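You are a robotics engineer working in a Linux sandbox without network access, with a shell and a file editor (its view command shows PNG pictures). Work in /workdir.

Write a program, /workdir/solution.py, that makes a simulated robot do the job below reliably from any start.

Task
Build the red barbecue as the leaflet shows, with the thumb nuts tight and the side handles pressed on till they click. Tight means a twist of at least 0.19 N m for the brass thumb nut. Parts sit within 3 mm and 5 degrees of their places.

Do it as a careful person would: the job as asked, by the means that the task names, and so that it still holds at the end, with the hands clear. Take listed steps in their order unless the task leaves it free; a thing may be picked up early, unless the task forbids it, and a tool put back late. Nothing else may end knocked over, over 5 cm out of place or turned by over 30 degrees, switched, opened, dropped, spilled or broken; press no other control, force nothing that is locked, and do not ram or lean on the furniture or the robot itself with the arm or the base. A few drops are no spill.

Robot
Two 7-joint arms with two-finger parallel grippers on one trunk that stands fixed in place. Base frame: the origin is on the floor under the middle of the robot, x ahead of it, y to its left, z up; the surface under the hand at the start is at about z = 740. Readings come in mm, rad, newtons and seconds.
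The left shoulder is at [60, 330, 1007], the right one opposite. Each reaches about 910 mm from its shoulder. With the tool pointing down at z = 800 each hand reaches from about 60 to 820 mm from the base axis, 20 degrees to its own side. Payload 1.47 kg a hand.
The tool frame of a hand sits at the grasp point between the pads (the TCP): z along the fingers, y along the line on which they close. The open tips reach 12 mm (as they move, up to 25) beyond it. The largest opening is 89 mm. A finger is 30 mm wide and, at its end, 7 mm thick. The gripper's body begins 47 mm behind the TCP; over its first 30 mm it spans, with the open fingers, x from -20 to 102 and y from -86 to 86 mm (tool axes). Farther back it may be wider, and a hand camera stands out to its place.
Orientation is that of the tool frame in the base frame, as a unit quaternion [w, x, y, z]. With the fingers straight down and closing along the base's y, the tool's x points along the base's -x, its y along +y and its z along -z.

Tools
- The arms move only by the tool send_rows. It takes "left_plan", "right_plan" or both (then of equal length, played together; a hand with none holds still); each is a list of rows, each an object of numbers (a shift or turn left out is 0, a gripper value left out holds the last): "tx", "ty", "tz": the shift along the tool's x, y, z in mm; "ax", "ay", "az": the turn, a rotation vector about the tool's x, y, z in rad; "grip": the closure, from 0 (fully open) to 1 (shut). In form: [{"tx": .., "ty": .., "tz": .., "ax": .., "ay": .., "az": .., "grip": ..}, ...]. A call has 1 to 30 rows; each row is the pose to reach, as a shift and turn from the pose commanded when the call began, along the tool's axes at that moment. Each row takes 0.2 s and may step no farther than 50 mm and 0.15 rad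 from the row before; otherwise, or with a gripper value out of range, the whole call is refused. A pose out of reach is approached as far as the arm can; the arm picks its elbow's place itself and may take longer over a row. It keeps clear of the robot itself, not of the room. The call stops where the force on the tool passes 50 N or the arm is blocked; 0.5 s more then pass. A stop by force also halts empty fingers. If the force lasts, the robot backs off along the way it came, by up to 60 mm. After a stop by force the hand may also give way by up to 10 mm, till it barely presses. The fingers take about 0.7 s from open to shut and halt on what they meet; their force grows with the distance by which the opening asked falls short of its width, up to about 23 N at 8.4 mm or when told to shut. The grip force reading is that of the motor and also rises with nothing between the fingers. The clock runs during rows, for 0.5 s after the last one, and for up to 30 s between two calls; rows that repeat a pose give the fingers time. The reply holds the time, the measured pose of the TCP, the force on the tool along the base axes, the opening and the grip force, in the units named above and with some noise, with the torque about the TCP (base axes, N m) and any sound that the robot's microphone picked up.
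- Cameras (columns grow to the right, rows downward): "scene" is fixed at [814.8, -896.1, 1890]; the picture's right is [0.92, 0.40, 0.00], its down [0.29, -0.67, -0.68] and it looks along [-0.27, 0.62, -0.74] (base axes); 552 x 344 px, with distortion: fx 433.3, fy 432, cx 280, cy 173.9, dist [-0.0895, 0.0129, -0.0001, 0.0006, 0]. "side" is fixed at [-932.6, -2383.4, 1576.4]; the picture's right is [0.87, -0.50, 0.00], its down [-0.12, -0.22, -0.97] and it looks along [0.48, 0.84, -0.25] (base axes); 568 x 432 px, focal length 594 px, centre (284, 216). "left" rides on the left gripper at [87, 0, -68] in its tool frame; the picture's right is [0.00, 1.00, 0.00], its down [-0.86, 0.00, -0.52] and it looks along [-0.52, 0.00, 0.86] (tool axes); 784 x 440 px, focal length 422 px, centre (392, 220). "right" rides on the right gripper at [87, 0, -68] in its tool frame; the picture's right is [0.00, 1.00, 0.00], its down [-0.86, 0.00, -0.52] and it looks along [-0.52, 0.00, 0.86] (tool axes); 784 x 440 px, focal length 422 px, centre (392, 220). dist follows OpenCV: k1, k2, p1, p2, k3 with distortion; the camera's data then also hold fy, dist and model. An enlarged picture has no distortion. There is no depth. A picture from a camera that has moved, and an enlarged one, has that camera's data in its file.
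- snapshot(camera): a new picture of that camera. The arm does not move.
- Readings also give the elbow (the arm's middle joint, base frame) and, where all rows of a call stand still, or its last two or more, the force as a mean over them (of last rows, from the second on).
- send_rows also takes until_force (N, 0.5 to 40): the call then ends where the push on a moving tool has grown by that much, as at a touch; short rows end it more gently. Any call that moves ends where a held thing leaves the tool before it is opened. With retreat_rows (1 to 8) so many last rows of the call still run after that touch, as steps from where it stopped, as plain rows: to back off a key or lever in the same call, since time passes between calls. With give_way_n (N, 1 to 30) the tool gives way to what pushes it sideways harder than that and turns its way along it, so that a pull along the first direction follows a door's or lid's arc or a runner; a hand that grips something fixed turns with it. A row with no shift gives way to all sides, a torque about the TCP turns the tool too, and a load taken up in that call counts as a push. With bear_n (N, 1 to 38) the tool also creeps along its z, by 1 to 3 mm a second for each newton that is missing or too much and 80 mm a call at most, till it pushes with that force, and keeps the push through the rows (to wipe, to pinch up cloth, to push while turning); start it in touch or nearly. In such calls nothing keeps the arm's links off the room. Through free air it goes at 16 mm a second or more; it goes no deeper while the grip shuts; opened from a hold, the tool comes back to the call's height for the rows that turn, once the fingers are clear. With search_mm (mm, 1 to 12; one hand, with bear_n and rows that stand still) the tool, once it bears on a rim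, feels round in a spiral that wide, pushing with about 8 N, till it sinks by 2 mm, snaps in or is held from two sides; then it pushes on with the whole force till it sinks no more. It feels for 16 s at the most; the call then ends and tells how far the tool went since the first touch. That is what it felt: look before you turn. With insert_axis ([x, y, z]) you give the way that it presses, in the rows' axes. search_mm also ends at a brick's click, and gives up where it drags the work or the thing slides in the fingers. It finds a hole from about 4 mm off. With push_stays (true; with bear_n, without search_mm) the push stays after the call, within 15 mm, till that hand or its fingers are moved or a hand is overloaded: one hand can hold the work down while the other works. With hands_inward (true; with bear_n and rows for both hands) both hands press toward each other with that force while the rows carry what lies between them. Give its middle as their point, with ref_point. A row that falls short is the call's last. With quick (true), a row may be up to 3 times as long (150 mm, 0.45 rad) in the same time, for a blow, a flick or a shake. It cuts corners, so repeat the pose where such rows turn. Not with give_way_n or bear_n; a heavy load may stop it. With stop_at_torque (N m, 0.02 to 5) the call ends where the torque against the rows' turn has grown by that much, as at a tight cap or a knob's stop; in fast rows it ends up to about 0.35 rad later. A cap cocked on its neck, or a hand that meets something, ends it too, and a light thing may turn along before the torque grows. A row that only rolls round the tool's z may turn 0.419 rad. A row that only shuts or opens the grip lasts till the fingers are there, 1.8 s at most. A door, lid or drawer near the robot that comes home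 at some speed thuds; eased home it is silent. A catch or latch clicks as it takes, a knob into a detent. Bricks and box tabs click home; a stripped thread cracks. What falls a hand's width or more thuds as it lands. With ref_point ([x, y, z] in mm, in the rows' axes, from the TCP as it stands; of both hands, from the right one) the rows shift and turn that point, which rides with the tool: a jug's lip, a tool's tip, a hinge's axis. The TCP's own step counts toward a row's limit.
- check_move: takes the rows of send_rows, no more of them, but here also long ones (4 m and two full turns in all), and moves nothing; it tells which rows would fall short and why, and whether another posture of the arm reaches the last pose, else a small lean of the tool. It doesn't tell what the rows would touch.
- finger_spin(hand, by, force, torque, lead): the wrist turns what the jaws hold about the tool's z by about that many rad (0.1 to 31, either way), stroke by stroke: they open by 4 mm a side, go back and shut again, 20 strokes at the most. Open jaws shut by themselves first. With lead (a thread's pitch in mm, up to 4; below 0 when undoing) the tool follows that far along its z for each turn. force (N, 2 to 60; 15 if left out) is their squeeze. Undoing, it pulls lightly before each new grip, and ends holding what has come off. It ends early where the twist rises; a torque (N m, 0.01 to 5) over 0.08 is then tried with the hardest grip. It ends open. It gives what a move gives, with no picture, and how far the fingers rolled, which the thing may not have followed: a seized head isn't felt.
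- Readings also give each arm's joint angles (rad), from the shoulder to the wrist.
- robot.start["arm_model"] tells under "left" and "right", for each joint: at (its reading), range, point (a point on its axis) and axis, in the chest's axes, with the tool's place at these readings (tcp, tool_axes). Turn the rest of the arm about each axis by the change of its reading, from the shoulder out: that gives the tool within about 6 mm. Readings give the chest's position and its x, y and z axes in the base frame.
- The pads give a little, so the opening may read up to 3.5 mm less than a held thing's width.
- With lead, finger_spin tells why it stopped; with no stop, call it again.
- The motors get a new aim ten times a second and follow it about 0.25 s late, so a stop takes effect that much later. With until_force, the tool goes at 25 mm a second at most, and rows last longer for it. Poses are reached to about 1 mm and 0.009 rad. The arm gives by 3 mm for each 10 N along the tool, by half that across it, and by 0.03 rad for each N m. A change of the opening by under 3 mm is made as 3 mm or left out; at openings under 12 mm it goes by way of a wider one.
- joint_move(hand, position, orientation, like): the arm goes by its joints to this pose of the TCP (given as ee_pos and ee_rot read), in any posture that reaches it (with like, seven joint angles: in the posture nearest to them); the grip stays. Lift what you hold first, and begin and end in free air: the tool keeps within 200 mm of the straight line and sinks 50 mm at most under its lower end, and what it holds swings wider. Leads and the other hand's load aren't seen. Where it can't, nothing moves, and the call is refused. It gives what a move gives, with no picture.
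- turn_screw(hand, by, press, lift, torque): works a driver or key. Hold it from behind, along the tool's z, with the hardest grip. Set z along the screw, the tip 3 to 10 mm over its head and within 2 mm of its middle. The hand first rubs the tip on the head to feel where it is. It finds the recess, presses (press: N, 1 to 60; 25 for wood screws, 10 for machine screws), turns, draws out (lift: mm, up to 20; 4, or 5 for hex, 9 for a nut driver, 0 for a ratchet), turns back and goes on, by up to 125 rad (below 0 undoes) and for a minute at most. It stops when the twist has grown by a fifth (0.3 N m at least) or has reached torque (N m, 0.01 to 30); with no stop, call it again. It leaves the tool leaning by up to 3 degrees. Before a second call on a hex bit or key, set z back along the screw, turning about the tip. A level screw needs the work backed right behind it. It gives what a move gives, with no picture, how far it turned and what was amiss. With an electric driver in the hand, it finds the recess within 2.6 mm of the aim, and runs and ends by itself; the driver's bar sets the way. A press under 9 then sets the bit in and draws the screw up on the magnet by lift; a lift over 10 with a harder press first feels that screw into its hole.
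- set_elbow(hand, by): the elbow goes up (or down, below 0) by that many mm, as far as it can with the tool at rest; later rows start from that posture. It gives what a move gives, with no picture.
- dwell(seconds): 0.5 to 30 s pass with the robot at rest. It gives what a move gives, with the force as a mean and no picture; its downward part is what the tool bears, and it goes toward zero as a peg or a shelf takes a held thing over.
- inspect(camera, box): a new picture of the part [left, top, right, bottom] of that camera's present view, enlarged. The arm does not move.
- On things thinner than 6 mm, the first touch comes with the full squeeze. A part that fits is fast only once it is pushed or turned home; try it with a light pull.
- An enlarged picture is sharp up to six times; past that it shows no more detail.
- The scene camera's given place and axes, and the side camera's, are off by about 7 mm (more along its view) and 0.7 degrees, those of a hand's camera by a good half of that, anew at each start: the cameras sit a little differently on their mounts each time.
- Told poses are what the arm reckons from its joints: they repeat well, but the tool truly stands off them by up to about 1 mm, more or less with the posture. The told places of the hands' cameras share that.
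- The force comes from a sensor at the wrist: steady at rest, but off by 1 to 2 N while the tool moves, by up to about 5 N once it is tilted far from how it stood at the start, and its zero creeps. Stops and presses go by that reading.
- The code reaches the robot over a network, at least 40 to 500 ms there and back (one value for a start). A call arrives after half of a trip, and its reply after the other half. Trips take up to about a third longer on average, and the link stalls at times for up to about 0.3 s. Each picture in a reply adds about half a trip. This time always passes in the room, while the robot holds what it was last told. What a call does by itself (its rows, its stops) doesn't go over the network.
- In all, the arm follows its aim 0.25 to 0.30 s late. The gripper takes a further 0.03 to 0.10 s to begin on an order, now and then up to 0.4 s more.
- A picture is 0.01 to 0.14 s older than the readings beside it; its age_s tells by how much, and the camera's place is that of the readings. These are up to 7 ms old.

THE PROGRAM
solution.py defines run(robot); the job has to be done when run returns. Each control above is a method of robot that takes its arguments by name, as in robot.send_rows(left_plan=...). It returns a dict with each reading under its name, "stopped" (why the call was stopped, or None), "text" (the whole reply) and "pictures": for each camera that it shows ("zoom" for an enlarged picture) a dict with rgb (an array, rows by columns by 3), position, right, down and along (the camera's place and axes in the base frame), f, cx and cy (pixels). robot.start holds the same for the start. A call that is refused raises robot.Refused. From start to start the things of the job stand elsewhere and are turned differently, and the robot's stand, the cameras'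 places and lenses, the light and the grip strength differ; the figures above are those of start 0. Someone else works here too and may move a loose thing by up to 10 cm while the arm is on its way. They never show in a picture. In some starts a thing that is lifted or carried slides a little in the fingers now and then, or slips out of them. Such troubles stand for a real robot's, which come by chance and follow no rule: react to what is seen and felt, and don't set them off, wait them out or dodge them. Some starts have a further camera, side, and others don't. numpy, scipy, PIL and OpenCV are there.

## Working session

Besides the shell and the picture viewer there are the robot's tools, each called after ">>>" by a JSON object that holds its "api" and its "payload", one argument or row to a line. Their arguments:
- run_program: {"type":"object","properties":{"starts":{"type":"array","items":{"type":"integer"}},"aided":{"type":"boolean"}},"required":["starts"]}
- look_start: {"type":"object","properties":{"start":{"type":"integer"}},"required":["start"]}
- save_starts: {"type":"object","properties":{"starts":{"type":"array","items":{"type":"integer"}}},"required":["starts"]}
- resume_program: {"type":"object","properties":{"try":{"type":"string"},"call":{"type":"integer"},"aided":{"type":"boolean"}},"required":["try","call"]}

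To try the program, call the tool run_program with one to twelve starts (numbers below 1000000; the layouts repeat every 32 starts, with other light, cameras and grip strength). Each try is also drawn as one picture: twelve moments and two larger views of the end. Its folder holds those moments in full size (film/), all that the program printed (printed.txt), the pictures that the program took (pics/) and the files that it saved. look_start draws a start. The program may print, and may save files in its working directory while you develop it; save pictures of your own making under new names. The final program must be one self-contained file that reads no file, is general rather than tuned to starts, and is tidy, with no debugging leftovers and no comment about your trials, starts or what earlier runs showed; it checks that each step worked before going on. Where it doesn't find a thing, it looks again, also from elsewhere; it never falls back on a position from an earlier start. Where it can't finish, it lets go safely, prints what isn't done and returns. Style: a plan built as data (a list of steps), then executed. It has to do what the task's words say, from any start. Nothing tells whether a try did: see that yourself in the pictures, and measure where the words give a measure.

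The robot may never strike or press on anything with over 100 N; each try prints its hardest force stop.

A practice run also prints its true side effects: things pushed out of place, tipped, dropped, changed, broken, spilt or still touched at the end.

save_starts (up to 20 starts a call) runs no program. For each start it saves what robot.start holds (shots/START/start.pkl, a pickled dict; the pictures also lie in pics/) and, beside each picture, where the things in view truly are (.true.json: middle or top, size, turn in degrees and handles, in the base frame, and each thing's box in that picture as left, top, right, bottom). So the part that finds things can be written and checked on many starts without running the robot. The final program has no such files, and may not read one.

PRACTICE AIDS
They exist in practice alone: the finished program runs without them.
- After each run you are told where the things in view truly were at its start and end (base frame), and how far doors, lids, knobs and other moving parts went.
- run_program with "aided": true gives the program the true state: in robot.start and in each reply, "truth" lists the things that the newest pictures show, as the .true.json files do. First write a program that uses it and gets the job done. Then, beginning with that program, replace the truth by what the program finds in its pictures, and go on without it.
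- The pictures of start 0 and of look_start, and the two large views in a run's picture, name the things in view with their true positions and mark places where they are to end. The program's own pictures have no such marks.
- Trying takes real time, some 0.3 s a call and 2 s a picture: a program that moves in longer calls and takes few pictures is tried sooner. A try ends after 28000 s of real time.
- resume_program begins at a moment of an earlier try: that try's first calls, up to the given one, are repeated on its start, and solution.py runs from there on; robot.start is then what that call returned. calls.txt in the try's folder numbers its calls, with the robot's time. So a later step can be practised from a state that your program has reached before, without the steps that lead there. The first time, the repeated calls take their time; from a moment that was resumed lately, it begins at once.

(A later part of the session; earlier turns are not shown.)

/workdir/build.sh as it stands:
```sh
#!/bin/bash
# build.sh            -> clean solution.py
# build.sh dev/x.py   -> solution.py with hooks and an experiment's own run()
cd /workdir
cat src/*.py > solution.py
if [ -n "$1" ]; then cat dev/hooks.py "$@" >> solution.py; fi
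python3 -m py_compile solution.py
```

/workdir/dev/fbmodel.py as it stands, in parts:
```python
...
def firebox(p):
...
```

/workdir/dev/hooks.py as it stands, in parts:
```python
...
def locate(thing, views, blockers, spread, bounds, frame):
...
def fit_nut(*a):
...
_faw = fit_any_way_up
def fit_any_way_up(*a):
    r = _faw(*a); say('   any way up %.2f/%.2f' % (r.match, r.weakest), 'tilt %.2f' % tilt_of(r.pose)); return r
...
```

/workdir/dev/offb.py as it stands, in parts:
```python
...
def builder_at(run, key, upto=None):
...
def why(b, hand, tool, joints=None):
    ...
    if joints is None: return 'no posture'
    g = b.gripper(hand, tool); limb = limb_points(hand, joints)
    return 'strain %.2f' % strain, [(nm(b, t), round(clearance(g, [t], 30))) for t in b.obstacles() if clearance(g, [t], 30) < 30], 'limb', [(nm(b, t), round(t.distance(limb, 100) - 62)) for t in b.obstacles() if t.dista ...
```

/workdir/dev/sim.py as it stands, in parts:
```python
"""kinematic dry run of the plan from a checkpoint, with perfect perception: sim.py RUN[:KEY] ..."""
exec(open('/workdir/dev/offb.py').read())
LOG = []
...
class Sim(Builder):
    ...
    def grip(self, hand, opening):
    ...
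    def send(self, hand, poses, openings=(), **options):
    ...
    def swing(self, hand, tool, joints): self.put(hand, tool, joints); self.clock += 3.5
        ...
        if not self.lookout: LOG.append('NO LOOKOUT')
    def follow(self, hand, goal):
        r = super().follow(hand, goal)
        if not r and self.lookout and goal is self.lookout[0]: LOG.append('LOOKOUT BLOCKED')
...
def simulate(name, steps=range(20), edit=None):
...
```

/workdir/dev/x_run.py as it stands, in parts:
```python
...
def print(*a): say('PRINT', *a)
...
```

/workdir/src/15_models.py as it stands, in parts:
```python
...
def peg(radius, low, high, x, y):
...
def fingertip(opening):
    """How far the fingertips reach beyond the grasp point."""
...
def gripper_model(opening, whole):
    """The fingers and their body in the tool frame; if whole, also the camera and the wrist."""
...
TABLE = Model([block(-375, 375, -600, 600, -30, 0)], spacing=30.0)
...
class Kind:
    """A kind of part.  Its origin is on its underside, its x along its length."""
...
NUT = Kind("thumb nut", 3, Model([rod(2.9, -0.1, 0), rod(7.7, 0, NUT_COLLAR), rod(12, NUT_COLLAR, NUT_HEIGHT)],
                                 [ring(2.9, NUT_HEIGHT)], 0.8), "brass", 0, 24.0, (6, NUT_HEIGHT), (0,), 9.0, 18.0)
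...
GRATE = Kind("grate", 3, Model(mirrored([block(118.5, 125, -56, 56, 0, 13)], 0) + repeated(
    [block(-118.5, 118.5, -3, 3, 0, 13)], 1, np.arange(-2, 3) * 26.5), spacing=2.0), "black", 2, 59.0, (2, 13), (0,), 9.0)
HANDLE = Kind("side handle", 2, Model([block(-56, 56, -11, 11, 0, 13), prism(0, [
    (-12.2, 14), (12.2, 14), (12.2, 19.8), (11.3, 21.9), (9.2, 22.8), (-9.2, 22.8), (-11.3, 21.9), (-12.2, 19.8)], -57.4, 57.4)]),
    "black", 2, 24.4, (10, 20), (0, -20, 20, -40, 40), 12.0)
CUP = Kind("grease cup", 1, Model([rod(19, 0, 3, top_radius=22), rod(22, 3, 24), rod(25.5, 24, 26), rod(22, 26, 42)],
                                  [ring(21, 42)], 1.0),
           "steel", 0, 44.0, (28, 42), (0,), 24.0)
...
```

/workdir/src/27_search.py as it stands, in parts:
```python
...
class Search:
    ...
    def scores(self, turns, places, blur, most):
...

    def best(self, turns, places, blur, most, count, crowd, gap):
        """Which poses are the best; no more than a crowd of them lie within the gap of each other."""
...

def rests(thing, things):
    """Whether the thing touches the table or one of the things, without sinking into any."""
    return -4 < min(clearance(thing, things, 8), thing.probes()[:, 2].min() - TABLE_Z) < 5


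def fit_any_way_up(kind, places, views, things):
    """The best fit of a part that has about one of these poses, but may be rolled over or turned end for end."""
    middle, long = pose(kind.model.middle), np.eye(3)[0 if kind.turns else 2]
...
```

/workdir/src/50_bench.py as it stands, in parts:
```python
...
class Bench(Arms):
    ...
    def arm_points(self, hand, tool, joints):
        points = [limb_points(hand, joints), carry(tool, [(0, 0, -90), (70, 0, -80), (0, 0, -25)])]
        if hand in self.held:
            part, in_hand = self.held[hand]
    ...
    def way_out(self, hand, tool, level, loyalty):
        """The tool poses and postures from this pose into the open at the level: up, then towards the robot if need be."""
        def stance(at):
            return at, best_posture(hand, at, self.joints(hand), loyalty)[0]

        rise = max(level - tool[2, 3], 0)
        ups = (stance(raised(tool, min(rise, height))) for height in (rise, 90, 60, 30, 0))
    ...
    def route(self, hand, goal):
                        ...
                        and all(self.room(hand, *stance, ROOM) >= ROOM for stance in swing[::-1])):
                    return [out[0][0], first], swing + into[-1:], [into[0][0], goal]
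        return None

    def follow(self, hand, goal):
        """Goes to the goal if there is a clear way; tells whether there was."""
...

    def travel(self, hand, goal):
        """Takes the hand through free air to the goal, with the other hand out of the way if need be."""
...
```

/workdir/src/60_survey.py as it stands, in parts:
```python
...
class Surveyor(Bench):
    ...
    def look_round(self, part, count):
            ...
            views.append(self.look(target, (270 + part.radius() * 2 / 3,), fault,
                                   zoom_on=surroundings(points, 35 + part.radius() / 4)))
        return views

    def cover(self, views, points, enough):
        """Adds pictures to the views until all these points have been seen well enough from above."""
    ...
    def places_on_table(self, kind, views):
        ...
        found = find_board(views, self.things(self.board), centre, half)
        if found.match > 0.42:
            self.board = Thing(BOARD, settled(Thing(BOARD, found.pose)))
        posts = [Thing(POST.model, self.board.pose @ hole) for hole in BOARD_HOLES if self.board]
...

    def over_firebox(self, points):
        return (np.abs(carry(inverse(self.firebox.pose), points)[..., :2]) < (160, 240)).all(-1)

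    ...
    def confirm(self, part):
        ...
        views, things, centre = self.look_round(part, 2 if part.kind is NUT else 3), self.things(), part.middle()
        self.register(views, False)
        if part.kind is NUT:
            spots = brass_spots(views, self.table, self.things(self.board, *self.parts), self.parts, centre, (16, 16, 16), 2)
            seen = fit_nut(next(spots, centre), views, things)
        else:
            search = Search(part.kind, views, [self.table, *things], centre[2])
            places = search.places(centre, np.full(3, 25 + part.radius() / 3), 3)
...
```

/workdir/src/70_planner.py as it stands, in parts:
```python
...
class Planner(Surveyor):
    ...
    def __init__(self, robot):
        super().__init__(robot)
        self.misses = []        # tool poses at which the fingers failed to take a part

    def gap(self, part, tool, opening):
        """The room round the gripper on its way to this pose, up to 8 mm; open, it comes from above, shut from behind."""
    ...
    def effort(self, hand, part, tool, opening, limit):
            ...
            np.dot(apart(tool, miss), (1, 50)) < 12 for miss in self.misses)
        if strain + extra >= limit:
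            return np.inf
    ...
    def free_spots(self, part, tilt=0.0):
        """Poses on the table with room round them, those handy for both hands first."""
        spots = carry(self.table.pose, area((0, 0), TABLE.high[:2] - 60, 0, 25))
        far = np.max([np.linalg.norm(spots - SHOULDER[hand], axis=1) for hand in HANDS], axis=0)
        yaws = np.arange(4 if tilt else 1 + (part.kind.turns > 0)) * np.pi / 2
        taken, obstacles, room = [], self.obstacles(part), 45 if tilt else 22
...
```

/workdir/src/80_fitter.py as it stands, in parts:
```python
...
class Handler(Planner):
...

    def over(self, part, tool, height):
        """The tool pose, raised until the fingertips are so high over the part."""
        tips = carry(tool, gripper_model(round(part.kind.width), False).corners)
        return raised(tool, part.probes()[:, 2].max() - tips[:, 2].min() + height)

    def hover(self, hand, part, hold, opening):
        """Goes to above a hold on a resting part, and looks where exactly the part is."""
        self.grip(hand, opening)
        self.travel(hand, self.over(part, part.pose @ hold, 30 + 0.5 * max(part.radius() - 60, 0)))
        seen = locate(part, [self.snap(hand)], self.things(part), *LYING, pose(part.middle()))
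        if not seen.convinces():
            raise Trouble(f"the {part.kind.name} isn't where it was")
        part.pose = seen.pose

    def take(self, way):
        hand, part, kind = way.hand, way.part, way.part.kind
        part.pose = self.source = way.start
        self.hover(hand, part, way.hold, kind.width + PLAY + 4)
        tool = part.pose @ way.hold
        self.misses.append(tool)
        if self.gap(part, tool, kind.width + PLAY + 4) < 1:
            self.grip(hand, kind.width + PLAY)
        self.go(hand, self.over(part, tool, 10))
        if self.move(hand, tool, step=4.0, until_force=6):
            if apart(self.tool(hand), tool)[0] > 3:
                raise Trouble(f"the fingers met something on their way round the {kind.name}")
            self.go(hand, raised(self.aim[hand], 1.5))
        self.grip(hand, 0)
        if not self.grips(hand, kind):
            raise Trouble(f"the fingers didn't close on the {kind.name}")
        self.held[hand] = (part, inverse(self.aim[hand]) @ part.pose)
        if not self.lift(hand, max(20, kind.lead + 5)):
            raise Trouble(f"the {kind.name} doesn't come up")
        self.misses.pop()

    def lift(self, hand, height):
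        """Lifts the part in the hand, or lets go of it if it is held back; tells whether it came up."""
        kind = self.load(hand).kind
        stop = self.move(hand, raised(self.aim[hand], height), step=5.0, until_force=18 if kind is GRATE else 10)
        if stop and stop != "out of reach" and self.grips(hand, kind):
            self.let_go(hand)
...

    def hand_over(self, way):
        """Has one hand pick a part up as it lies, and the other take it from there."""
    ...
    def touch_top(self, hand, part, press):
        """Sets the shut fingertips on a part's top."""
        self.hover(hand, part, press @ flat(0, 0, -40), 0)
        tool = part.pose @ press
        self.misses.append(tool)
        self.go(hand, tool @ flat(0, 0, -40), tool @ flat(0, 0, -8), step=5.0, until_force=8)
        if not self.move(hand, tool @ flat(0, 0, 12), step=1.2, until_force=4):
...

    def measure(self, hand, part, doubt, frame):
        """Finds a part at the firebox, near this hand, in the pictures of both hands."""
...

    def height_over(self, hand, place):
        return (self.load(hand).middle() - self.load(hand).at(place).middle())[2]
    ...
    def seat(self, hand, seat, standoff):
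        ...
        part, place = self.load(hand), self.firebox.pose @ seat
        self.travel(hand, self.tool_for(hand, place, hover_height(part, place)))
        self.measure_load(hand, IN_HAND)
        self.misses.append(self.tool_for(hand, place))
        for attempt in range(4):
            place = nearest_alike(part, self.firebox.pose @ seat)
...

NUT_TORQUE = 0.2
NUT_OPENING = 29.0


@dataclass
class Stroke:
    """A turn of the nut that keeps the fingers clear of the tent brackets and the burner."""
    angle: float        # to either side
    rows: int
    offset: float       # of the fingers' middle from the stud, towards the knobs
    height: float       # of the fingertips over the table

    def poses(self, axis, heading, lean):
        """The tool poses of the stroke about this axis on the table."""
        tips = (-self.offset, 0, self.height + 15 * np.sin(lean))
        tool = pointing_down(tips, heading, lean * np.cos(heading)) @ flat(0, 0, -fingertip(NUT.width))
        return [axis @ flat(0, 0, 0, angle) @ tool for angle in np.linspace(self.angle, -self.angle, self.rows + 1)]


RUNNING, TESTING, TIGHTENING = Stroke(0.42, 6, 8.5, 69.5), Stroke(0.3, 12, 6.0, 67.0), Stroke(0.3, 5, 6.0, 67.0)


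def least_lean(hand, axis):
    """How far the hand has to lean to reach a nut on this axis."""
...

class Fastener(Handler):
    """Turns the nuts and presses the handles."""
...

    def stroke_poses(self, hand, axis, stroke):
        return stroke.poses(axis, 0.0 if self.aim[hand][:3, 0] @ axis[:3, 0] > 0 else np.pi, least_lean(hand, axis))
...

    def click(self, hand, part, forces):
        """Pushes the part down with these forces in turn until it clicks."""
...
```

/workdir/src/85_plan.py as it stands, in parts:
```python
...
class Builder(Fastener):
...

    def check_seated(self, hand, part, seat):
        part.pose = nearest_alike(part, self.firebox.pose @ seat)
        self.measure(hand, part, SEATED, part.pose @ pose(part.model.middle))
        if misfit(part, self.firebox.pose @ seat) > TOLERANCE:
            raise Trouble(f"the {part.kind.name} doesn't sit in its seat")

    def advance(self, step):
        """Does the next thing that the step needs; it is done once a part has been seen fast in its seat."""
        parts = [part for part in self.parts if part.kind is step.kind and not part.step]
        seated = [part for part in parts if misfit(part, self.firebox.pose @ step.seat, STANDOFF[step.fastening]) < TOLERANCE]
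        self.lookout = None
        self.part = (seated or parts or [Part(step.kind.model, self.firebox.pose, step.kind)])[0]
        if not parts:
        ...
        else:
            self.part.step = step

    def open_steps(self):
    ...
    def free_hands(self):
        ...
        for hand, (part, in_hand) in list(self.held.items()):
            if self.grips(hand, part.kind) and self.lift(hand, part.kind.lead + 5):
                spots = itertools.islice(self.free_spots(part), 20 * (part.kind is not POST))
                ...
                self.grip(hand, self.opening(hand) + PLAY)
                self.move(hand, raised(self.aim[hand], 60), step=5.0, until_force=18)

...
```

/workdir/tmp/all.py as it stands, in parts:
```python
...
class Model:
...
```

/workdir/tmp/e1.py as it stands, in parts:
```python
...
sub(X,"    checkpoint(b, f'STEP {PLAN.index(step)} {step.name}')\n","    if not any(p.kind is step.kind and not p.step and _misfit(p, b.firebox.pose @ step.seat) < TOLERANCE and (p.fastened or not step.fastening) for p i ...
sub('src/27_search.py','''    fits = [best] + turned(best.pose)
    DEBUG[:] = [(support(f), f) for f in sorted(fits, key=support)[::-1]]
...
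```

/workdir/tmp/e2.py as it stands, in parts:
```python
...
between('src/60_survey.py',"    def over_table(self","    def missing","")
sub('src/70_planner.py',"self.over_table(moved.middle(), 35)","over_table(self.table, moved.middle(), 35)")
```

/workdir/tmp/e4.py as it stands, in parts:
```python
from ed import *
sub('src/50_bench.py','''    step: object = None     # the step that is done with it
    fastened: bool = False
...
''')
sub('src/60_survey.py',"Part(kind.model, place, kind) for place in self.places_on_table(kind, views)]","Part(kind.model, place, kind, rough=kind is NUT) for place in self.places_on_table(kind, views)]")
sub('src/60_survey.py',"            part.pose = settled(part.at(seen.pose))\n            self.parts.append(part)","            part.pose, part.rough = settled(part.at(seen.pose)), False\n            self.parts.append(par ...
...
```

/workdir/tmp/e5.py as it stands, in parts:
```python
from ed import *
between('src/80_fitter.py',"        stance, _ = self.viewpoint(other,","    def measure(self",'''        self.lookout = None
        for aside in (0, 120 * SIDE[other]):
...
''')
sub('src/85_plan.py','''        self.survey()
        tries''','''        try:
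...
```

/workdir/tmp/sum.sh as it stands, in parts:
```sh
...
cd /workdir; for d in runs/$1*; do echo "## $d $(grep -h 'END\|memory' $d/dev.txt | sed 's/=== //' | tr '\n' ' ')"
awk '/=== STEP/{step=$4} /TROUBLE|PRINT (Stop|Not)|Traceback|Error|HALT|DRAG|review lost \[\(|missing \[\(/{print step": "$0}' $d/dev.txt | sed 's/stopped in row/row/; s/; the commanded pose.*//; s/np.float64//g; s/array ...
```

```bash
cd /workdir && awk -F'[][]' '($2>=480 && $2<=530) || ($2>=738 && $2<=775)' runs/037_start239/dev.txt | grep -v "loc firebox\|misfit [0-9][0-9][0-9]" | sed 's/np.float64//g; s/array//g; s/  */ /g; s/\[ /[/g' | cut -c1-200 | grep -v "travel" | head -60; grep -c "stop_at_torque" runs/037_start255/dev.txt; python3 - <<'E'
import pickle,glob
for d in sorted(glob.glob('/workdir/runs/037*')):
    T=pickle.load(open(d+'/state.pkl','rb'))['trace']; out=[];n=0
    for t in T:
        if 'stop_at_torque' in t[2]: n+=1; last=t[0]
        elif n and t[0]>last+3: out.append(n); n=0
    print(d[-3:],out)
E
```

```text
[481] took F [-1.3 -0.1 -1.9] w 54.0
[482] joint_move stopped: stopped (right hand): the held thing left the tool | stopped (right hand): the held thing left the tool; the commanded pose is now the measured one
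[482] === TROUBLE the right arm was stopped on its way: stopped (right hand): the held thing left the tool; the commanded pose is now the measured one t 1259 cpu 112 real 1483
[482] PRINT Trying again, because the right arm was stopped on its way: stopped (right hand): the held thing left the tool; the commanded pose is now the measured one.
[495] review lost []
[501] any way up 0.56/0.52 tilt 2.75
[501] CONFIRM heat tent True [497, 499, 501] from [698. -386. 754.] to [698. -385. 751.] tilt 2.75 cpu 5
[501] missing []
[501] LOOKED AGAIN heat tent missing [] cpu 119
[501] === STEP 10 right heat tent t 1289 cpu 119 real 1518
[501] WAY PASS right->left cost 2.08 from [699. -382. 760.] meet [453. -140. 1011.] to [551. -31. 821.]
[504] loc heat tent [504] 0.69/0.68 moved [0.2 2.1 -2.1 -4.1 -0.4 6.2]
[508] took F [-1.2 0. -1.8] w 54.0
[509] REFUSED joint_move was refused: it found no way there; nothing moved
[516] loc heat tent [516] 0.91/0.91 moved [-0. -0.9 -0.4 6.6 -3.8 -7.8]
[529] loc heat tent [527, 529] 0.78/0.69 moved [0.6 0.4 -0.7 -1. -5.1 1.2]
[738] review lost []
[744] any way up 0.55/0.52 tilt 1.41
[744] CONFIRM grease cup True [740, 742, 744] from [728. -231. 758.] to [734. -227. 765.] tilt 1.41 cpu 5
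[744] missing []
[744] LOOKED AGAIN grease cup missing [] cpu 177
[744] === STEP 16 grease cup t 1701 cpu 177 real 2035
[744] WAY right cost 1.53 lean 0.66 from [754. -233. 762.] tilt 1.41 to [453. -130. 787.] direct
[744] REFUSED joint_move was refused: it found no way there; nothing moved
[750] loc grease cup [750] 0.75/0.61 moved [-1. 0.8 1.3 1.2 3.8 2. ]
[754] took F [-1.5 0.1 -1.1] w 44.0
[755] REFUSED joint_move was refused: it found no way there; nothing moved
[758] REFUSED joint_move was refused: it found no way there; nothing moved
[760] loc grease cup [758, 760] 0.70/0.63 moved [0.7 -0. 1.3 -3.1 -24. 3. ]
[765] loc grease cup [764, 765] 0.62/0.56 moved [-0.1 0. -0.1 -0.4 6.9 0.5]
[765] misfit 1.2 [0.8 1. -0.2 1. -6.6 0. ]
[769] loc grease cup [768, 769] 0.64/0.62 moved [0.2 0.3 0.3 0.5 -0.5 -0.1]
[769] misfit 0.4 [0.3 0.3 0.3 0.5 -0.5 0. ]
[769] misfit 0.4 [0.3 0.3 0.3 0.5 -0.5 0. ]
[769] === STEP 17 left rack post t 1759 cpu 183 real 2098
[769] WAY left cost 1.61 lean 0.60 from [436. -408. 745.] tilt 0.01 to [649. 282. 815.] direct
0
230 [25, 25, 25]
239 [26, 26, 26]
245 [25, 1, 1, 2, 2, 24, 1, 2, 2]
250 [25, 26, 25]
251 [26, 26, 26]
252 [26, 26, 26]
253 [25, 25, 25]
254 [26, 26]
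255 [25, 25, 25]
256 [25, 25, 25]
```

```bash
cd /workdir && cp -r src tmp/src_037
cd tmp && cat > e10.py <<'E'
from ed import *
# models
between('src/15_models.py','HANDLE = Kind(','CUP = Kind(','''HANDLE = Kind("side handle", 2, Model(
    [block(-56, 56, -11, 11, 0, 13), prism(0, [(-12.2, 14), (12.2, 14), (12.2, 19.8), (11.3, 21.9), (9.2, 22.8),
                                               (-9.2, 22.8), (-11.3, 21.9), (-12.2, 19.8)], -57.4, 57.4)],
    details=mirrored([rod(4.3, -0.1, 0, 35)], 0)), "black", 2, 24.4, (10, 20), (0, -20, 20, -40, 40), 12.0)
''')
# search
between('src/27_search.py','def rests(','def fit_any_way_up','''def rests(thing, things):
    """Whether the thing touches the table or one of the things, sinking into these no more than onto a peg."""
    height, gap = thing.probes()[:, 2].min() - TABLE_Z, clearance(thing, things, 8)
    return height > -4 and gap > -8.5 and min(height, gap) < 5


''')
sub('src/27_search.py','''    def best(self, turns, places,''','''    def bears_out(self, place):
        """Whether the pictures show edges at this pose that belong to nothing else."""
        middle = (place @ self.middle)[None]
        return self.scores(Rotation.from_matrix(middle[:, :3, :3]), middle[:, :3, 3], 1.0, 400)[0] > 0.028 * len(self.edges)

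    def best(self, turns, places,''')
# bench
sub('src/50_bench.py','''        points = [limb_points(hand, joints), carry(tool, [(0, 0, -90), (70, 0, -80), (0, 0, -25)])]
''','''        limb = limb_points(hand, joints)
        points = [limb, np.linspace(SHOULDER[hand], limb[0], 4), SHOULDER[hand] + ring(30, 0, corners=6),
                  carry(tool, [(0, 0, -90), (70, 0, -80), (0, 0, -25)])]
''')
sub('src/50_bench.py','''        def stance(at):
            return at, best_posture(hand, at, self.joints(hand), loyalty)[0]
''','''        def stance(at):
            there = np.allclose(at, self.aim[hand])
            return at, self.joints(hand) if there else best_posture(hand, at, self.joints(hand), loyalty)[0]
''')
sub('src/50_bench.py','''                    return [out[0][0], first], swing + into[-1:], [into[0][0], goal]
''','''                    return [out[0][0], first], out[-1:] + swing + into[-1:], [into[0][0], goal]
''')
between('src/50_bench.py','    def follow(','    def travel(','''    def swing_through(self, hand, stances):
        """Swings to the last of the stances, in shorter stretches if the robot refuses a long one."""
        with contextlib.suppress(Trouble):
            return self.swing(hand, *stances[-1])
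        half = len(stances) // 2
        if half < 3:
            return self.move(hand, *(tool for tool, _ in stances))
        return self.swing_through(hand, stances[:half]) or self.swing_through(hand, stances[half:])

    def follow(self, hand, goal, tries=3):
        """Goes to the goal if there is a clear way; tells whether there was."""
        def straight(waypoints):
            waypoints = [end for start, end in zip([self.aim[hand]] + waypoints, waypoints) if apart(start, end)[0] > 0.01]
            return self.move(hand, *waypoints) if waypoints else None

        if np.allclose(self.aim[hand], goal):
            return True
        route = tries and self.route(hand, goal)
        if not route:
            return False
        beginning, ((_, leaving), *stances), end = route
        stop = straight(beginning)
        if stop == "out of reach" or (not stop and np.abs(self.joints(hand) - leaving).max() > 0.25):
            return self.follow(hand, goal, tries - 1)
        stop = stop or self.swing_through(hand, stances) or straight(end)
        if stop and stop != "out of reach":
            raise Trouble(f"the {hand} arm was stopped on its way: {stop}")
        return not stop

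''')
# survey
sub('src/60_survey.py','''                                   zoom_on=surroundings(points, 35 + part.radius() / 4)))
        return views''','''                                   zoom_on=surroundings(points, 35 + part.radius() / 4)))
        if self.in_firebox(part):
            self.register(views, False)
        return views''')
sub('src/60_survey.py','''        self.register(views, False)
        if part.kind is NUT:
''','''        if part.kind is NUT:
''')
sub('src/60_survey.py','''            seen = fit_nut(next(spots, centre), views, things)
''','''            seen, distinct = fit_nut(next(spots, centre), views, things), True
''')
sub('src/60_survey.py','''views, things)
        if seen.convinces() and seen.match > 0.45:''','''views, things)
            distinct = search.bears_out(seen.pose)
        if distinct and seen.convinces() and seen.match > 0.45:''')
sub('src/60_survey.py','''        if found.match > 0.42:
''','''        if found.match > 0.42 and not (self.board and apart(self.board.pose, found.pose)[0] < 8):
''')
sub('src/60_survey.py','''    def over_firebox(self, points):
        return (np.abs(carry(inverse(self.firebox.pose), points)[..., :2]) < (160, 240)).all(-1)''','''    def over_firebox(self, points, margin=0.0):
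        return (np.abs(carry(inverse(self.firebox.pose), points)[..., :2]) - margin < (160, 240)).all(-1)''')
# planner
between('src/70_planner.py','    def gap(','        if strain + extra','''    def way_up(self, tool, empty):
        """The shift for each mm that the tool rises from this pose.

        It backs out from under the firebox, and empty fingers keep to their own plane.
        """
        tips = carry(tool, (0, 0, 20))
        way = -tool[:3, 2] if tips[2] < TABLE_Z + 35 and self.over_firebox(tips, 20) else UP
        way = way - empty * (way @ tool[:3, 1]) * tool[:3, 1]
        return way / max(way[2], 0.4)

    def gap(self, part, tool, opening):
        """The room round the gripper on its way to this pose, up to 8 mm; shut, it comes from behind."""
        gripper, obstacles = Thing(gripper_model(round(opening), True), tool), self.obstacles(part)
        gap, way = 8.0, self.way_up(tool, True) if opening else -tool[:3, 2]
        for height in (0, 14, 40):
            gap = clearance(gripper.at(pose(height * way) @ tool), obstacles, gap) if gap > 0 else gap
        return gap

    def effort(self, hand, part, tool, opening, limit):
        """The cost of working on the part with the tool at this pose; inf if that can't be done within the limit."""
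        joints, strain = best_posture(hand, tool)
        misses = [np.dot(apart(tool, miss), (1, 50)) for who, miss in self.misses if who == hand]
        extra = max(-SIDE[hand] * tool[1, 3], 0) / 500 + sum(1.2 * (off < 12) + 0.4 * (off < 100) for off in misses)
''')
sub('src/70_planner.py','self.misses = []        # tool poses at which the fingers failed to take a part','self.misses = []        # the hands and tool poses with which the work on a part failed')
sub('src/70_planner.py','''        spots = carry(self.table.pose, area((0, 0), TABLE.high[:2] - 60, 0, 25))
''','''        spots = carry(self.table.pose, area((0, 0), TABLE.high[:2] - 60, 0, 25))
        spots = spots[~self.over_firebox(spots, 20)]
''')
# fitter
between('src/80_fitter.py','    def over(','    def hand_over(','''    def over(self, part, tool, height):
        """The tool pose, drawn back until the fingertips are so high over the part."""
        tips = carry(tool, gripper_model(round(part.kind.width), False).corners)
        return pose(self.way_up(tool, True) * (part.probes()[:, 2].max() - tips[:, 2].min() + height)) @ tool

    def measure(self, part, views, doubt, frame):
        """Finds where exactly a part is."""
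        seen = locate(part, views, self.things(part), *doubt, frame)
        if not seen.convinces():
            raise Trouble(f"the {part.kind.name} isn't where it should be")
        part.pose = seen.pose

    def hover(self, hand, part, hold, opening):
        """Goes to above a hold on a resting part and measures the part; the hold counts as a miss for now."""
        self.misses.append((hand, part.pose @ hold))
        self.grip(hand, opening)
        self.travel(hand, self.over(part, part.pose @ hold, 30 + 0.5 * max(part.radius() - 60, 0)))
        self.measure(part, [self.snap(hand)], LYING, pose(part.middle()))
        self.misses[-1] = (hand, part.pose @ hold)

    def take(self, way):
        hand, part, kind = way.hand, way.part, way.part.kind
        part.pose = way.start
        self.hover(hand, part, way.hold, kind.width + PLAY + 4)
        tool, self.source = part.pose @ way.hold, part.pose
        if self.gap(part, tool, kind.width + PLAY + 4) < 1:
            self.grip(hand, kind.width + PLAY)
        self.go(hand, self.over(part, tool, 10))
        if self.move(hand, tool, step=4.0, until_force=6):
            if apart(self.tool(hand), tool)[0] > 3:
                raise Trouble(f"the fingers met something on their way round the {kind.name}")
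            self.go(hand, raised(self.aim[hand], 1.5))
        self.grip(hand, 0)
        if not self.grips(hand, kind):
            raise Trouble(f"the fingers didn't close on the {kind.name}")
        self.held[hand] = (part, inverse(self.aim[hand]) @ part.pose)
        if not self.lift(hand):
            raise Trouble(f"the {kind.name} doesn't come up")
        self.misses.pop()

    def lift(self, hand):
        """Lifts the part in the hand, or lets go of it if it is held back; tells whether it came up."""
        kind, way = self.load(hand).kind, self.way_up(self.aim[hand], False)
        height = max(kind.lead + 5, 20 + 15 * np.linalg.norm(way[:2]))
        stop = self.move(hand, pose(height * way) @ self.aim[hand], step=5.0, until_force=18 if kind is GRATE else 10)
        if stop and stop != "out of reach" and self.grips(hand, kind):
            self.let_go(hand)
        return hand in self.held and self.grips(hand, kind)

''')
sub('src/80_fitter.py','''        self.hover(hand, part, press @ flat(0, 0, -40), 0)
        tool = part.pose @ press
        self.misses.append(tool)
''','''        self.hover(hand, part, press @ flat(0, 0, -40), 0)
        tool = part.pose @ press
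        self.misses[-1] = (hand, tool)
''')
between('src/80_fitter.py','    def measure(self, hand, part, doubt, frame):','    def height_over(','''    def watch(self, hand):
        """Pictures of the work at the firebox, from this hand and from the lookout."""
        views = [self.snap(hand)]
        if self.lookout and self.follow(OTHER[hand], self.lookout[0]):
            views.append(self.snap(OTHER[hand], self.lookout[1]))
        if not self.register(views, True):
            raise Trouble("the firebox isn't where it was")
        for view in views[1:]:
            view.before = self.lookout[2]
        return views

    def measure_load(self, hand, doubt):
        part = self.load(hand)
        if not self.grips(hand, part.kind):
            raise Trouble(f"the {part.kind.name} isn't in the fingers any more")
        self.measure(part, self.watch(hand), doubt, self.tool(hand) @ flat(0, 0, 15))
        self.held[hand] = (part, inverse(self.tool(hand)) @ part.pose)

''')
sub('src/80_fitter.py','''        self.travel(hand, self.tool_for(hand, place, hover_height(part, place)))
        self.measure_load(hand, IN_HAND)
        self.misses.append(self.tool_for(hand, place))
''','''        self.misses.append((hand, self.tool_for(hand, place)))
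        self.travel(hand, self.tool_for(hand, place, hover_height(part, place)))
        self.measure_load(hand, IN_HAND)
''')
between('src/80_fitter.py','NUT_TORQUE = 0.2','class Fastener','''NUT_TORQUE = 0.2
NUT_OPENING = 29.0
STROKE = 0.3                # to either side; with the following, that keeps the fingers clear of brackets and burner
STROKE_TIPS = (-6, 0, 67)   # where the middle of the fingertips is, from the point on the table under the stud
BRISK, SLOW = 5, 12         # the rows that a stroke takes


def stroke(axis, heading, lean, rows):
    """The tool poses of a stroke that turns a nut about this axis on the table."""
    tips = STROKE_TIPS + 15 * np.sin(lean) * UP
    tool = pointing_down(tips, heading, lean * np.cos(heading)) @ flat(0, 0, -fingertip(NUT.width))
    return [axis @ flat(0, 0, 0, angle) @ tool for angle in np.linspace(STROKE, -STROKE, rows + 1)]


def least_lean(hand, axis):
    """How far the hand has to lean to reach a nut on this axis."""
    for lean in np.arange(7) * 0.05:
        if all(best_posture(hand, tool)[1] < 0.8 for tool in stroke(axis, 0.0, lean, 2)):
            return lean
    return np.inf


''')
between('src/80_fitter.py','    def stroke_poses(','    def click(','''    def stroke_poses(self, hand, axis, rows):
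        return stroke(axis, 0.0 if self.aim[hand][:3, 0] @ axis[:3, 0] > 0 else np.pi, least_lean(hand, axis), rows)

    def strokes(self, hand, axis, rows, count, **options):
        """Turns the nut on this axis with so many strokes; tells whether its twist stopped them."""
        forth = self.stroke_poses(hand, axis, rows)
        if not np.allclose(self.aim[hand], forth[0]):
            self.go(hand, forth[0], step=4.0)
        stop = self.send(hand, (forth + forth[::-1]) * count, np.repeat([0, NUT_OPENING] * count, len(forth)), **options)
        if stop:
            self.grip(hand, NUT_OPENING)
        if stop and "torque" not in stop:
            raise Trouble(f"turning the nut was stopped: {stop}")
        return bool(stop)

    def screw(self, hand, part):
        """Runs the nut between the open fingers down its stud and tightens it."""
        axis = self.stud_under(part.pose)
        for _ in range(60):
            if (self.strokes(hand, axis, BRISK, 2, stop_at_torque=NUT_TORQUE)
                    and self.strokes(hand, axis, SLOW, 1, stop_at_torque=NUT_TORQUE)):
                self.strokes(hand, axis, BRISK, 2)
                self.go(hand, self.stroke_poses(hand, axis, 2)[1])
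                part.fastened = True
                return
        raise Trouble("the nut doesn't come tight")

    def reach_round(self, part):
        """Puts the open fingers of a hand round a nut on its stud; tells which hand."""
        axis, hand = self.stud_under(part.pose), self.turners(part.pose)[0]
        tool = stroke(axis, 0.0, least_lean(hand, axis), 2)[1]
        self.travel(hand, self.over(part, tool, 30))
        self.grip(hand, NUT_OPENING)
        self.go(hand, tool, step=4.0, until_force=6)
        return hand

''')
# plan
between('src/85_plan.py','    def check_seated(','    def advance(','''    def check_seated(self, hand, part, seat):
        """Looks whether the part sits in the seat: from where the hands are and, in doubt, from all sides."""
        for closely in (False, True):
            part.pose = nearest_alike(part, self.firebox.pose @ seat)
            with contextlib.suppress(Trouble):
                views = self.look_round(part, 3) if closely else self.watch(hand)
                self.measure(part, views, SEATED, part.pose @ pose(part.model.middle))
                if misfit(part, self.firebox.pose @ seat) < TOLERANCE:
                    return
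        raise Trouble(f"the {part.kind.name} doesn't sit in its seat")

''')
sub('src/85_plan.py','self.lift(hand, part.kind.lead + 5)','self.lift(hand)')
sub('src/85_plan.py','''self.move(hand, raised(self.aim[hand], 60), step=5.0, until_force=18)''','''self.move(hand, pose(60 * self.way_up(self.aim[hand], True)) @ self.aim[hand], step=5.0, until_force=18)''')
E
python3 e10.py && cd .. && ./build.sh && grep -n "RUNNING\|TESTING\|TIGHTENING\|misses" src/* dev/hooks.py dev/sim.py dev/offb.py
```

```text
src/20_vision.py:133:        misses = (self.offsets - (self.jacobian @ shift)[:, None]) / (1.8 * self.blur)
src/20_vision.py:134:        return (self.strength * np.exp(-0.5 * misses ** 2)).max(1)
src/70_planner.py:102:        self.misses = []        # the hands and tool poses with which the work on a part failed
src/70_planner.py:125:        misses = [np.dot(apart(tool, miss), (1, 50)) for who, miss in self.misses if who == hand]
src/70_planner.py:126:        extra = max(-SIDE[hand] * tool[1, 3], 0) / 500 + sum(1.2 * (off < 12) + 0.4 * (off < 100) for off in misses)
src/80_fitter.py:62:        self.misses.append((hand, part.pose @ hold))
src/80_fitter.py:66:        self.misses[-1] = (hand, part.pose @ hold)
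src/80_fitter.py:86:        self.misses.pop()
src/80_fitter.py:139:        self.misses[-1] = (hand, tool)
src/80_fitter.py:225:        self.misses.append((hand, self.tool_for(hand, place)))
src/80_fitter.py:240:                self.misses.pop()
dev/hooks.py:40:    b.held = {h: (b.parts[i], T) for h, (i, T) in S.get('held', {}).items()}; b.source = S.get('source'); b.misses = S.get('misses', [])
dev/hooks.py:47:                      held={h: (b.parts.index(p), T) for h, (p, T) in b.held.items()}, fastened=[p.fastened for p in b.parts], source=b.source, misses=list(b.misses),
```

```bash
cd /workdir/tmp && cat > e11.py <<'E'
from ed import *
sub('src/85_plan.py','''            self.part.step = step
''','''            self.part.step, self.misses = step, []
''')
sub('dev/hooks.py',"b.misses = S.get('misses', [])","b.misses = [m for m in S.get('misses', []) if isinstance(m, tuple)]")
E
python3 e11.py; cd ..; python3 - <<'E'
import pickle
for r in ('245','254'):
    C=pickle.load(open(f'/workdir/runs/037_start{r}/ck.pkl','rb')); print(r,[(k,v['note'][:14]) for k,v in C.items() if 'STEP 5' in v['note']][:3])
E
cat > tmp/s1.py <<'E'
__name__='x'
exec(open('/workdir/dev/sim.py').read())
if sys.argv[1]=='0':
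    simulate('037_start245:599',range(5,8)); simulate('037_start254:287',range(5,20)); simulate('037_start250'); 
else:
    simulate('037_start230'); simulate('037_start256'); simulate('037_start252')
E
(python3 tmp/s1.py 0 > tmp/o0.txt 2>&1 & python3 tmp/s1.py 1 > tmp/o1.txt 2>&1; wait); cat tmp/o0.txt tmp/o1.txt | cut -c1-300
```

```text
245 []
254 [(287, 'STEP 5 right t'), (315, 'STEP 5 right t'), (340, 'STEP 5 right t')]
037_start245 175s clock 114 
    5: TROUBLE no hand can take a thumb nut to its place NOT DONE [  28. -185.    8.]
    7: *l1.2/-0.2 drag [-12. -43.] l1.0/0.1
Traceback (most recent call last):
  File "/workdir/tmp/s1.py", line 4, in <module>
    simulate('037_start245:599',range(5,8)); simulate('037_start254:287',range(5,20)); simulate('037_start250');
                                             ~~~~~~~~^^^^^^^^^^^^^^^^^^^^^^^^^^^^^^^^
  File "<string>", line 78, in simulate
  File "/workdir/tmp/all.py", line 2371, in advance
    self.mount(step, self.choose_way(step, parts))
    ~~~~~~~~~~^^^^^^^^^^^^^^^^^^^^^^^^^^^^^^^^^^^^
  File "<string>", line 13, in mount
  File "/workdir/tmp/all.py", line 2329, in mount
    self.seat(hand, seat, STANDOFF[step.fastening])
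    ~~~~~~~~~^^^^^^^^^^^^^^^^^^^^^^^^^^^^^^^^^^^^^^
  File "/workdir/tmp/all.py", line 2137, in seat
    self.travel(hand, self.tool_for(hand, place, hover_height(part, place)))
    ~~~~~~~~~~~^^^^^^^^^^^^^^^^^^^^^^^^^^^^^^^^^^^^^^^^^^^^^^^^^^^^^^^^^^^^^
  File "/workdir/tmp/all.py", line 1327, in travel
    if self.follow(hand, goal):
       ~~~~~~~~~~~^^^^^^^^^^^^
  File "<string>", line 66, in follow
  File "/workdir/tmp/all.py", line 1319, in follow
    return self.follow(hand, goal, tries - 1)
           ~~~~~~~~~~~^^^^^^^^^^^^^^^^^^^^^^^
TypeError: Sim.follow() takes 3 positional arguments but 4 were given
Traceback (most recent call last):
  File "/workdir/tmp/s1.py", line 6, in <module>
    simulate('037_start230'); simulate('037_start256'); simulate('037_start252')
    ~~~~~~~~^^^^^^^^^^^^^^^^
  File "<string>", line 78, in simulate
  File "/workdir/tmp/all.py", line 2371, in advance
    self.mount(step, self.choose_way(step, parts))
    ~~~~~~~~~~^^^^^^^^^^^^^^^^^^^^^^^^^^^^^^^^^^^^
  File "<string>", line 13, in mount
  File "/workdir/tmp/all.py", line 2326, in mount
    self.put_down(hand, way.end)
    ~~~~~~~~~~~~~^^^^^^^^^^^^^^^
  File "<string>", line 53, in put_down
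  File "/workdir/tmp/all.py", line 2070, in put_down
    self.travel(hand, self.tool_for(hand, place, 30))
    ~~~~~~~~~~~^^^^^^^^^^^^^^^^^^^^^^^^^^^^^^^^^^^^^^
  File "/workdir/tmp/all.py", line 1327, in travel
    if self.follow(hand, goal):
       ~~~~~~~~~~~^^^^^^^^^^^^
  File "<string>", line 66, in follow
  File "/workdir/tmp/all.py", line 1319, in follow
    return self.follow(hand, goal, tries - 1)
           ~~~~~~~~~~~^^^^^^^^^^^^^^^^^^^^^^^
TypeError: Sim.follow() takes 3 positional arguments but 4 were given
```

```bash
cd /workdir && sed -i 's/    def follow(self, hand, goal):/    def follow(self, hand, goal, *a):/; s/r = super().follow(hand, goal)/r = super().follow(hand, goal, *a)/' dev/sim.py && cat > tmp/s2.py <<'E'
exec(open('/workdir/dev/offb.py').read())
b=builder_at('037_start245',599); p=[p for p in b.parts if p.kind is NUT and not p.step][0]; print(p.pose[:3,3],tilt_of(p.pose))
for q in b.parts:
    if q is not p and np.linalg.norm(q.middle()-p.middle())<260 and not q.step: print(q.kind.name,carry(inverse(b.firebox.pose),q.middle()).round())
rows=[]
for cost,hold in holds_of(NUT):
    for pl in alike(NUT,p.pose):
        t=pl@hold
        low=carry(t,gripper_model(24,True).corners)[:,2].min()-TABLE_Z
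        if t[2,2]>0.1 or low<0.8 or t[2,2]<-0.85: continue
        g=Thing(gripper_model(30,True),t); gf=clearance(g,[b.firebox,Thing(KNOBS,b.firebox.pose)],8)
        if gf>0: rows.append((round(cost,2),round(np.arcsin(t[2,0]),2),round(float(yaw_of(inverse(b.firebox.pose)@t)),2),round(gf,1),round(b.gap(p,t,30),1),[why(b,h,t) for h in HANDS[1:]],round(b.effort('right',p,t,30,9),2)))
print(len(rows))
for r in rows[:25]: print(str(r).replace('np.float64',''))
E
python3 tmp/s2.py | cut -c1-220
```

```text
[ 647.11 -111.75  740.  ] 0.0
grease cup [ 116. -276.   21.]
8
((1.44), (1.2), 1.57, (2.4), (-1.1), [('strain 0.10', [('firebox', 2), ('heat tent', 12), ('heat tent', 15), ('grease cup', 10), ('thumb nut', -6)], 'limb', [('heat tent', -9), ('heat tent', 16), ('grease cup', 22), ('ra
((2.23), (1.0), 1.57, (0.0), (0.0), [('strain 0.06', [('firebox', 0), ('heat tent', 21), ('heat tent', 29), ('grease cup', 13), ('thumb nut', -5)], 'limb', [('grease cup', 20), ('rack post', 18)], 'off', 109)], inf)
((2.27), (1.1), 1.57, (1.6), (1.6), [('strain 0.08', [('firebox', 2), ('heat tent', 16), ('heat tent', 21), ('grease cup', 12), ('thumb nut', -5)], 'limb', [('heat tent', 3), ('heat tent', 22), ('grease cup', 22), ('rack
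((2.27), (1.1), 1.57, (1.7), (1.7), [('strain 0.07', [('firebox', 2), ('heat tent', 18), ('heat tent', 21), ('grease cup', 13), ('thumb nut', -5)], 'limb', [('heat tent', 8), ('heat tent', 22), ('grease cup', 22), ('rack
((2.31), (1.2), 1.57, (5.5), (-0.0), [('strain 0.10', [('firebox', 6), ('heat tent', 9), ('heat tent', 12), ('grease cup', 9), ('thumb nut', -5)], 'limb', [('heat tent', -12), ('heat tent', 14), ('grease cup', 19), ('rac
((2.31), (1.2), 1.83, (3.5), (-9.4), [('strain 0.13', [('firebox', 4), ('heat tent', 9), ('heat tent', 13), ('grease cup', -9), ('thumb nut', -5)], 'limb', [('heat tent', 3), ('heat tent', -19), ('grease cup', -4), ('rac
((2.31), (1.2), 2.09, (1.5), (-19.0), ['no posture'], inf)
((2.31), (1.2), 1.57, (2.2), (0.7), [('strain 0.10', [('firebox', 2), ('heat tent', 13), ('heat tent', 16), ('grease cup', 10), ('thumb nut', -5)], 'limb', [('heat tent', -7), ('heat tent', 19), ('grease cup', 24), ('rac
```

```bash
cd /workdir/tmp && cat > e12.py <<'E'
from ed import *
between('src/70_planner.py','        above, strain_above = best_posture','    def stance(','''        above, strain_above = best_posture(hand, raised(tool, 90), joints, 0.1)
        limb_gap = self.limb_room(hand, joints, 15)
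        if above is None or limb_gap < 3 or self.elbow_room(hand, raised(tool, 90), above, [ASIDE[OTHER[hand]]]) < ELBOW_ROOM:
            return np.inf
        gap = self.gap(part, tool, opening)
        return max(strain, strain_above) + 0.02 * (8 - gap) ** 2 + 0.2 * (15 - limb_gap) + extra if gap > 0.5 else np.inf

''')
E
python3 e12.py; cd ..; (python3 tmp/s1.py 0 > tmp/o0.txt 2>&1 & python3 tmp/s1.py 1 > tmp/o1.txt 2>&1; wait); cat tmp/o0.txt tmp/o1.txt | cut -c1-300
```

```text
037_start245 95s clock 179 
    5: *r6.2/1.1 via [ 416. -172.  740.] (90s) r0.6/0.1
037_start254 35s clock 663 
    5: *r6.6/1.1 via [ 287. -247.  756.] *r2.4/1.2 via [ 293. -247.  742.] r0.8/0.0
    15: *l0.5/-0.5 drag [ 23. -39.] l1.1/0.0
    19: *l0.2/0.0 drag [-11. -11.] l0.6/0.3
037_start250 22s clock 788 
037_start230 84s clock 887 
    3: *r1.9/0.0 via [341.   1. 740.] (30s) l0.4/-0.0
    4: *r2.4/-0.4 via [341.   1. 740.] l0.4/-0.0
    5: *r3.4/-0.6 via [ 414. -196.  740.] (19s) r0.3/-0.0
037_start256 54s clock 931 
    4: *r2.5/-0.5 via [244. -70. 740.] l0.4/0.0
    5: *r3.4/-0.6 via [462. -70. 740.] l0.4/0.0
    15: *l0.7/0.5 drag [-52. -30.] l1.1/0.0
    19: *r1.0/-0.2 drag [-30. -52.] l0.4/-0.1
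037_start252 48s clock 901 
    4: *r1.9/-0.1 via [510. -98. 740.] l0.9/0.0
    5: *r2.8/-0.6 via [ 389. -147.  740.] r0.4/-0.0
    15: *l1.4/0.8 drag [-130.  -35.] l1.1/0.0
```

```bash
cd /workdir && cat tmp/cfg.py tmp/pre.txt; ./build.sh dev/x_run.py; df -h /workdir | tail -1; du -sh runs
```

```text
skip = lambda s: []
/dev/vda        252G  5.9G   76G   8% /
4.1G	runs
```

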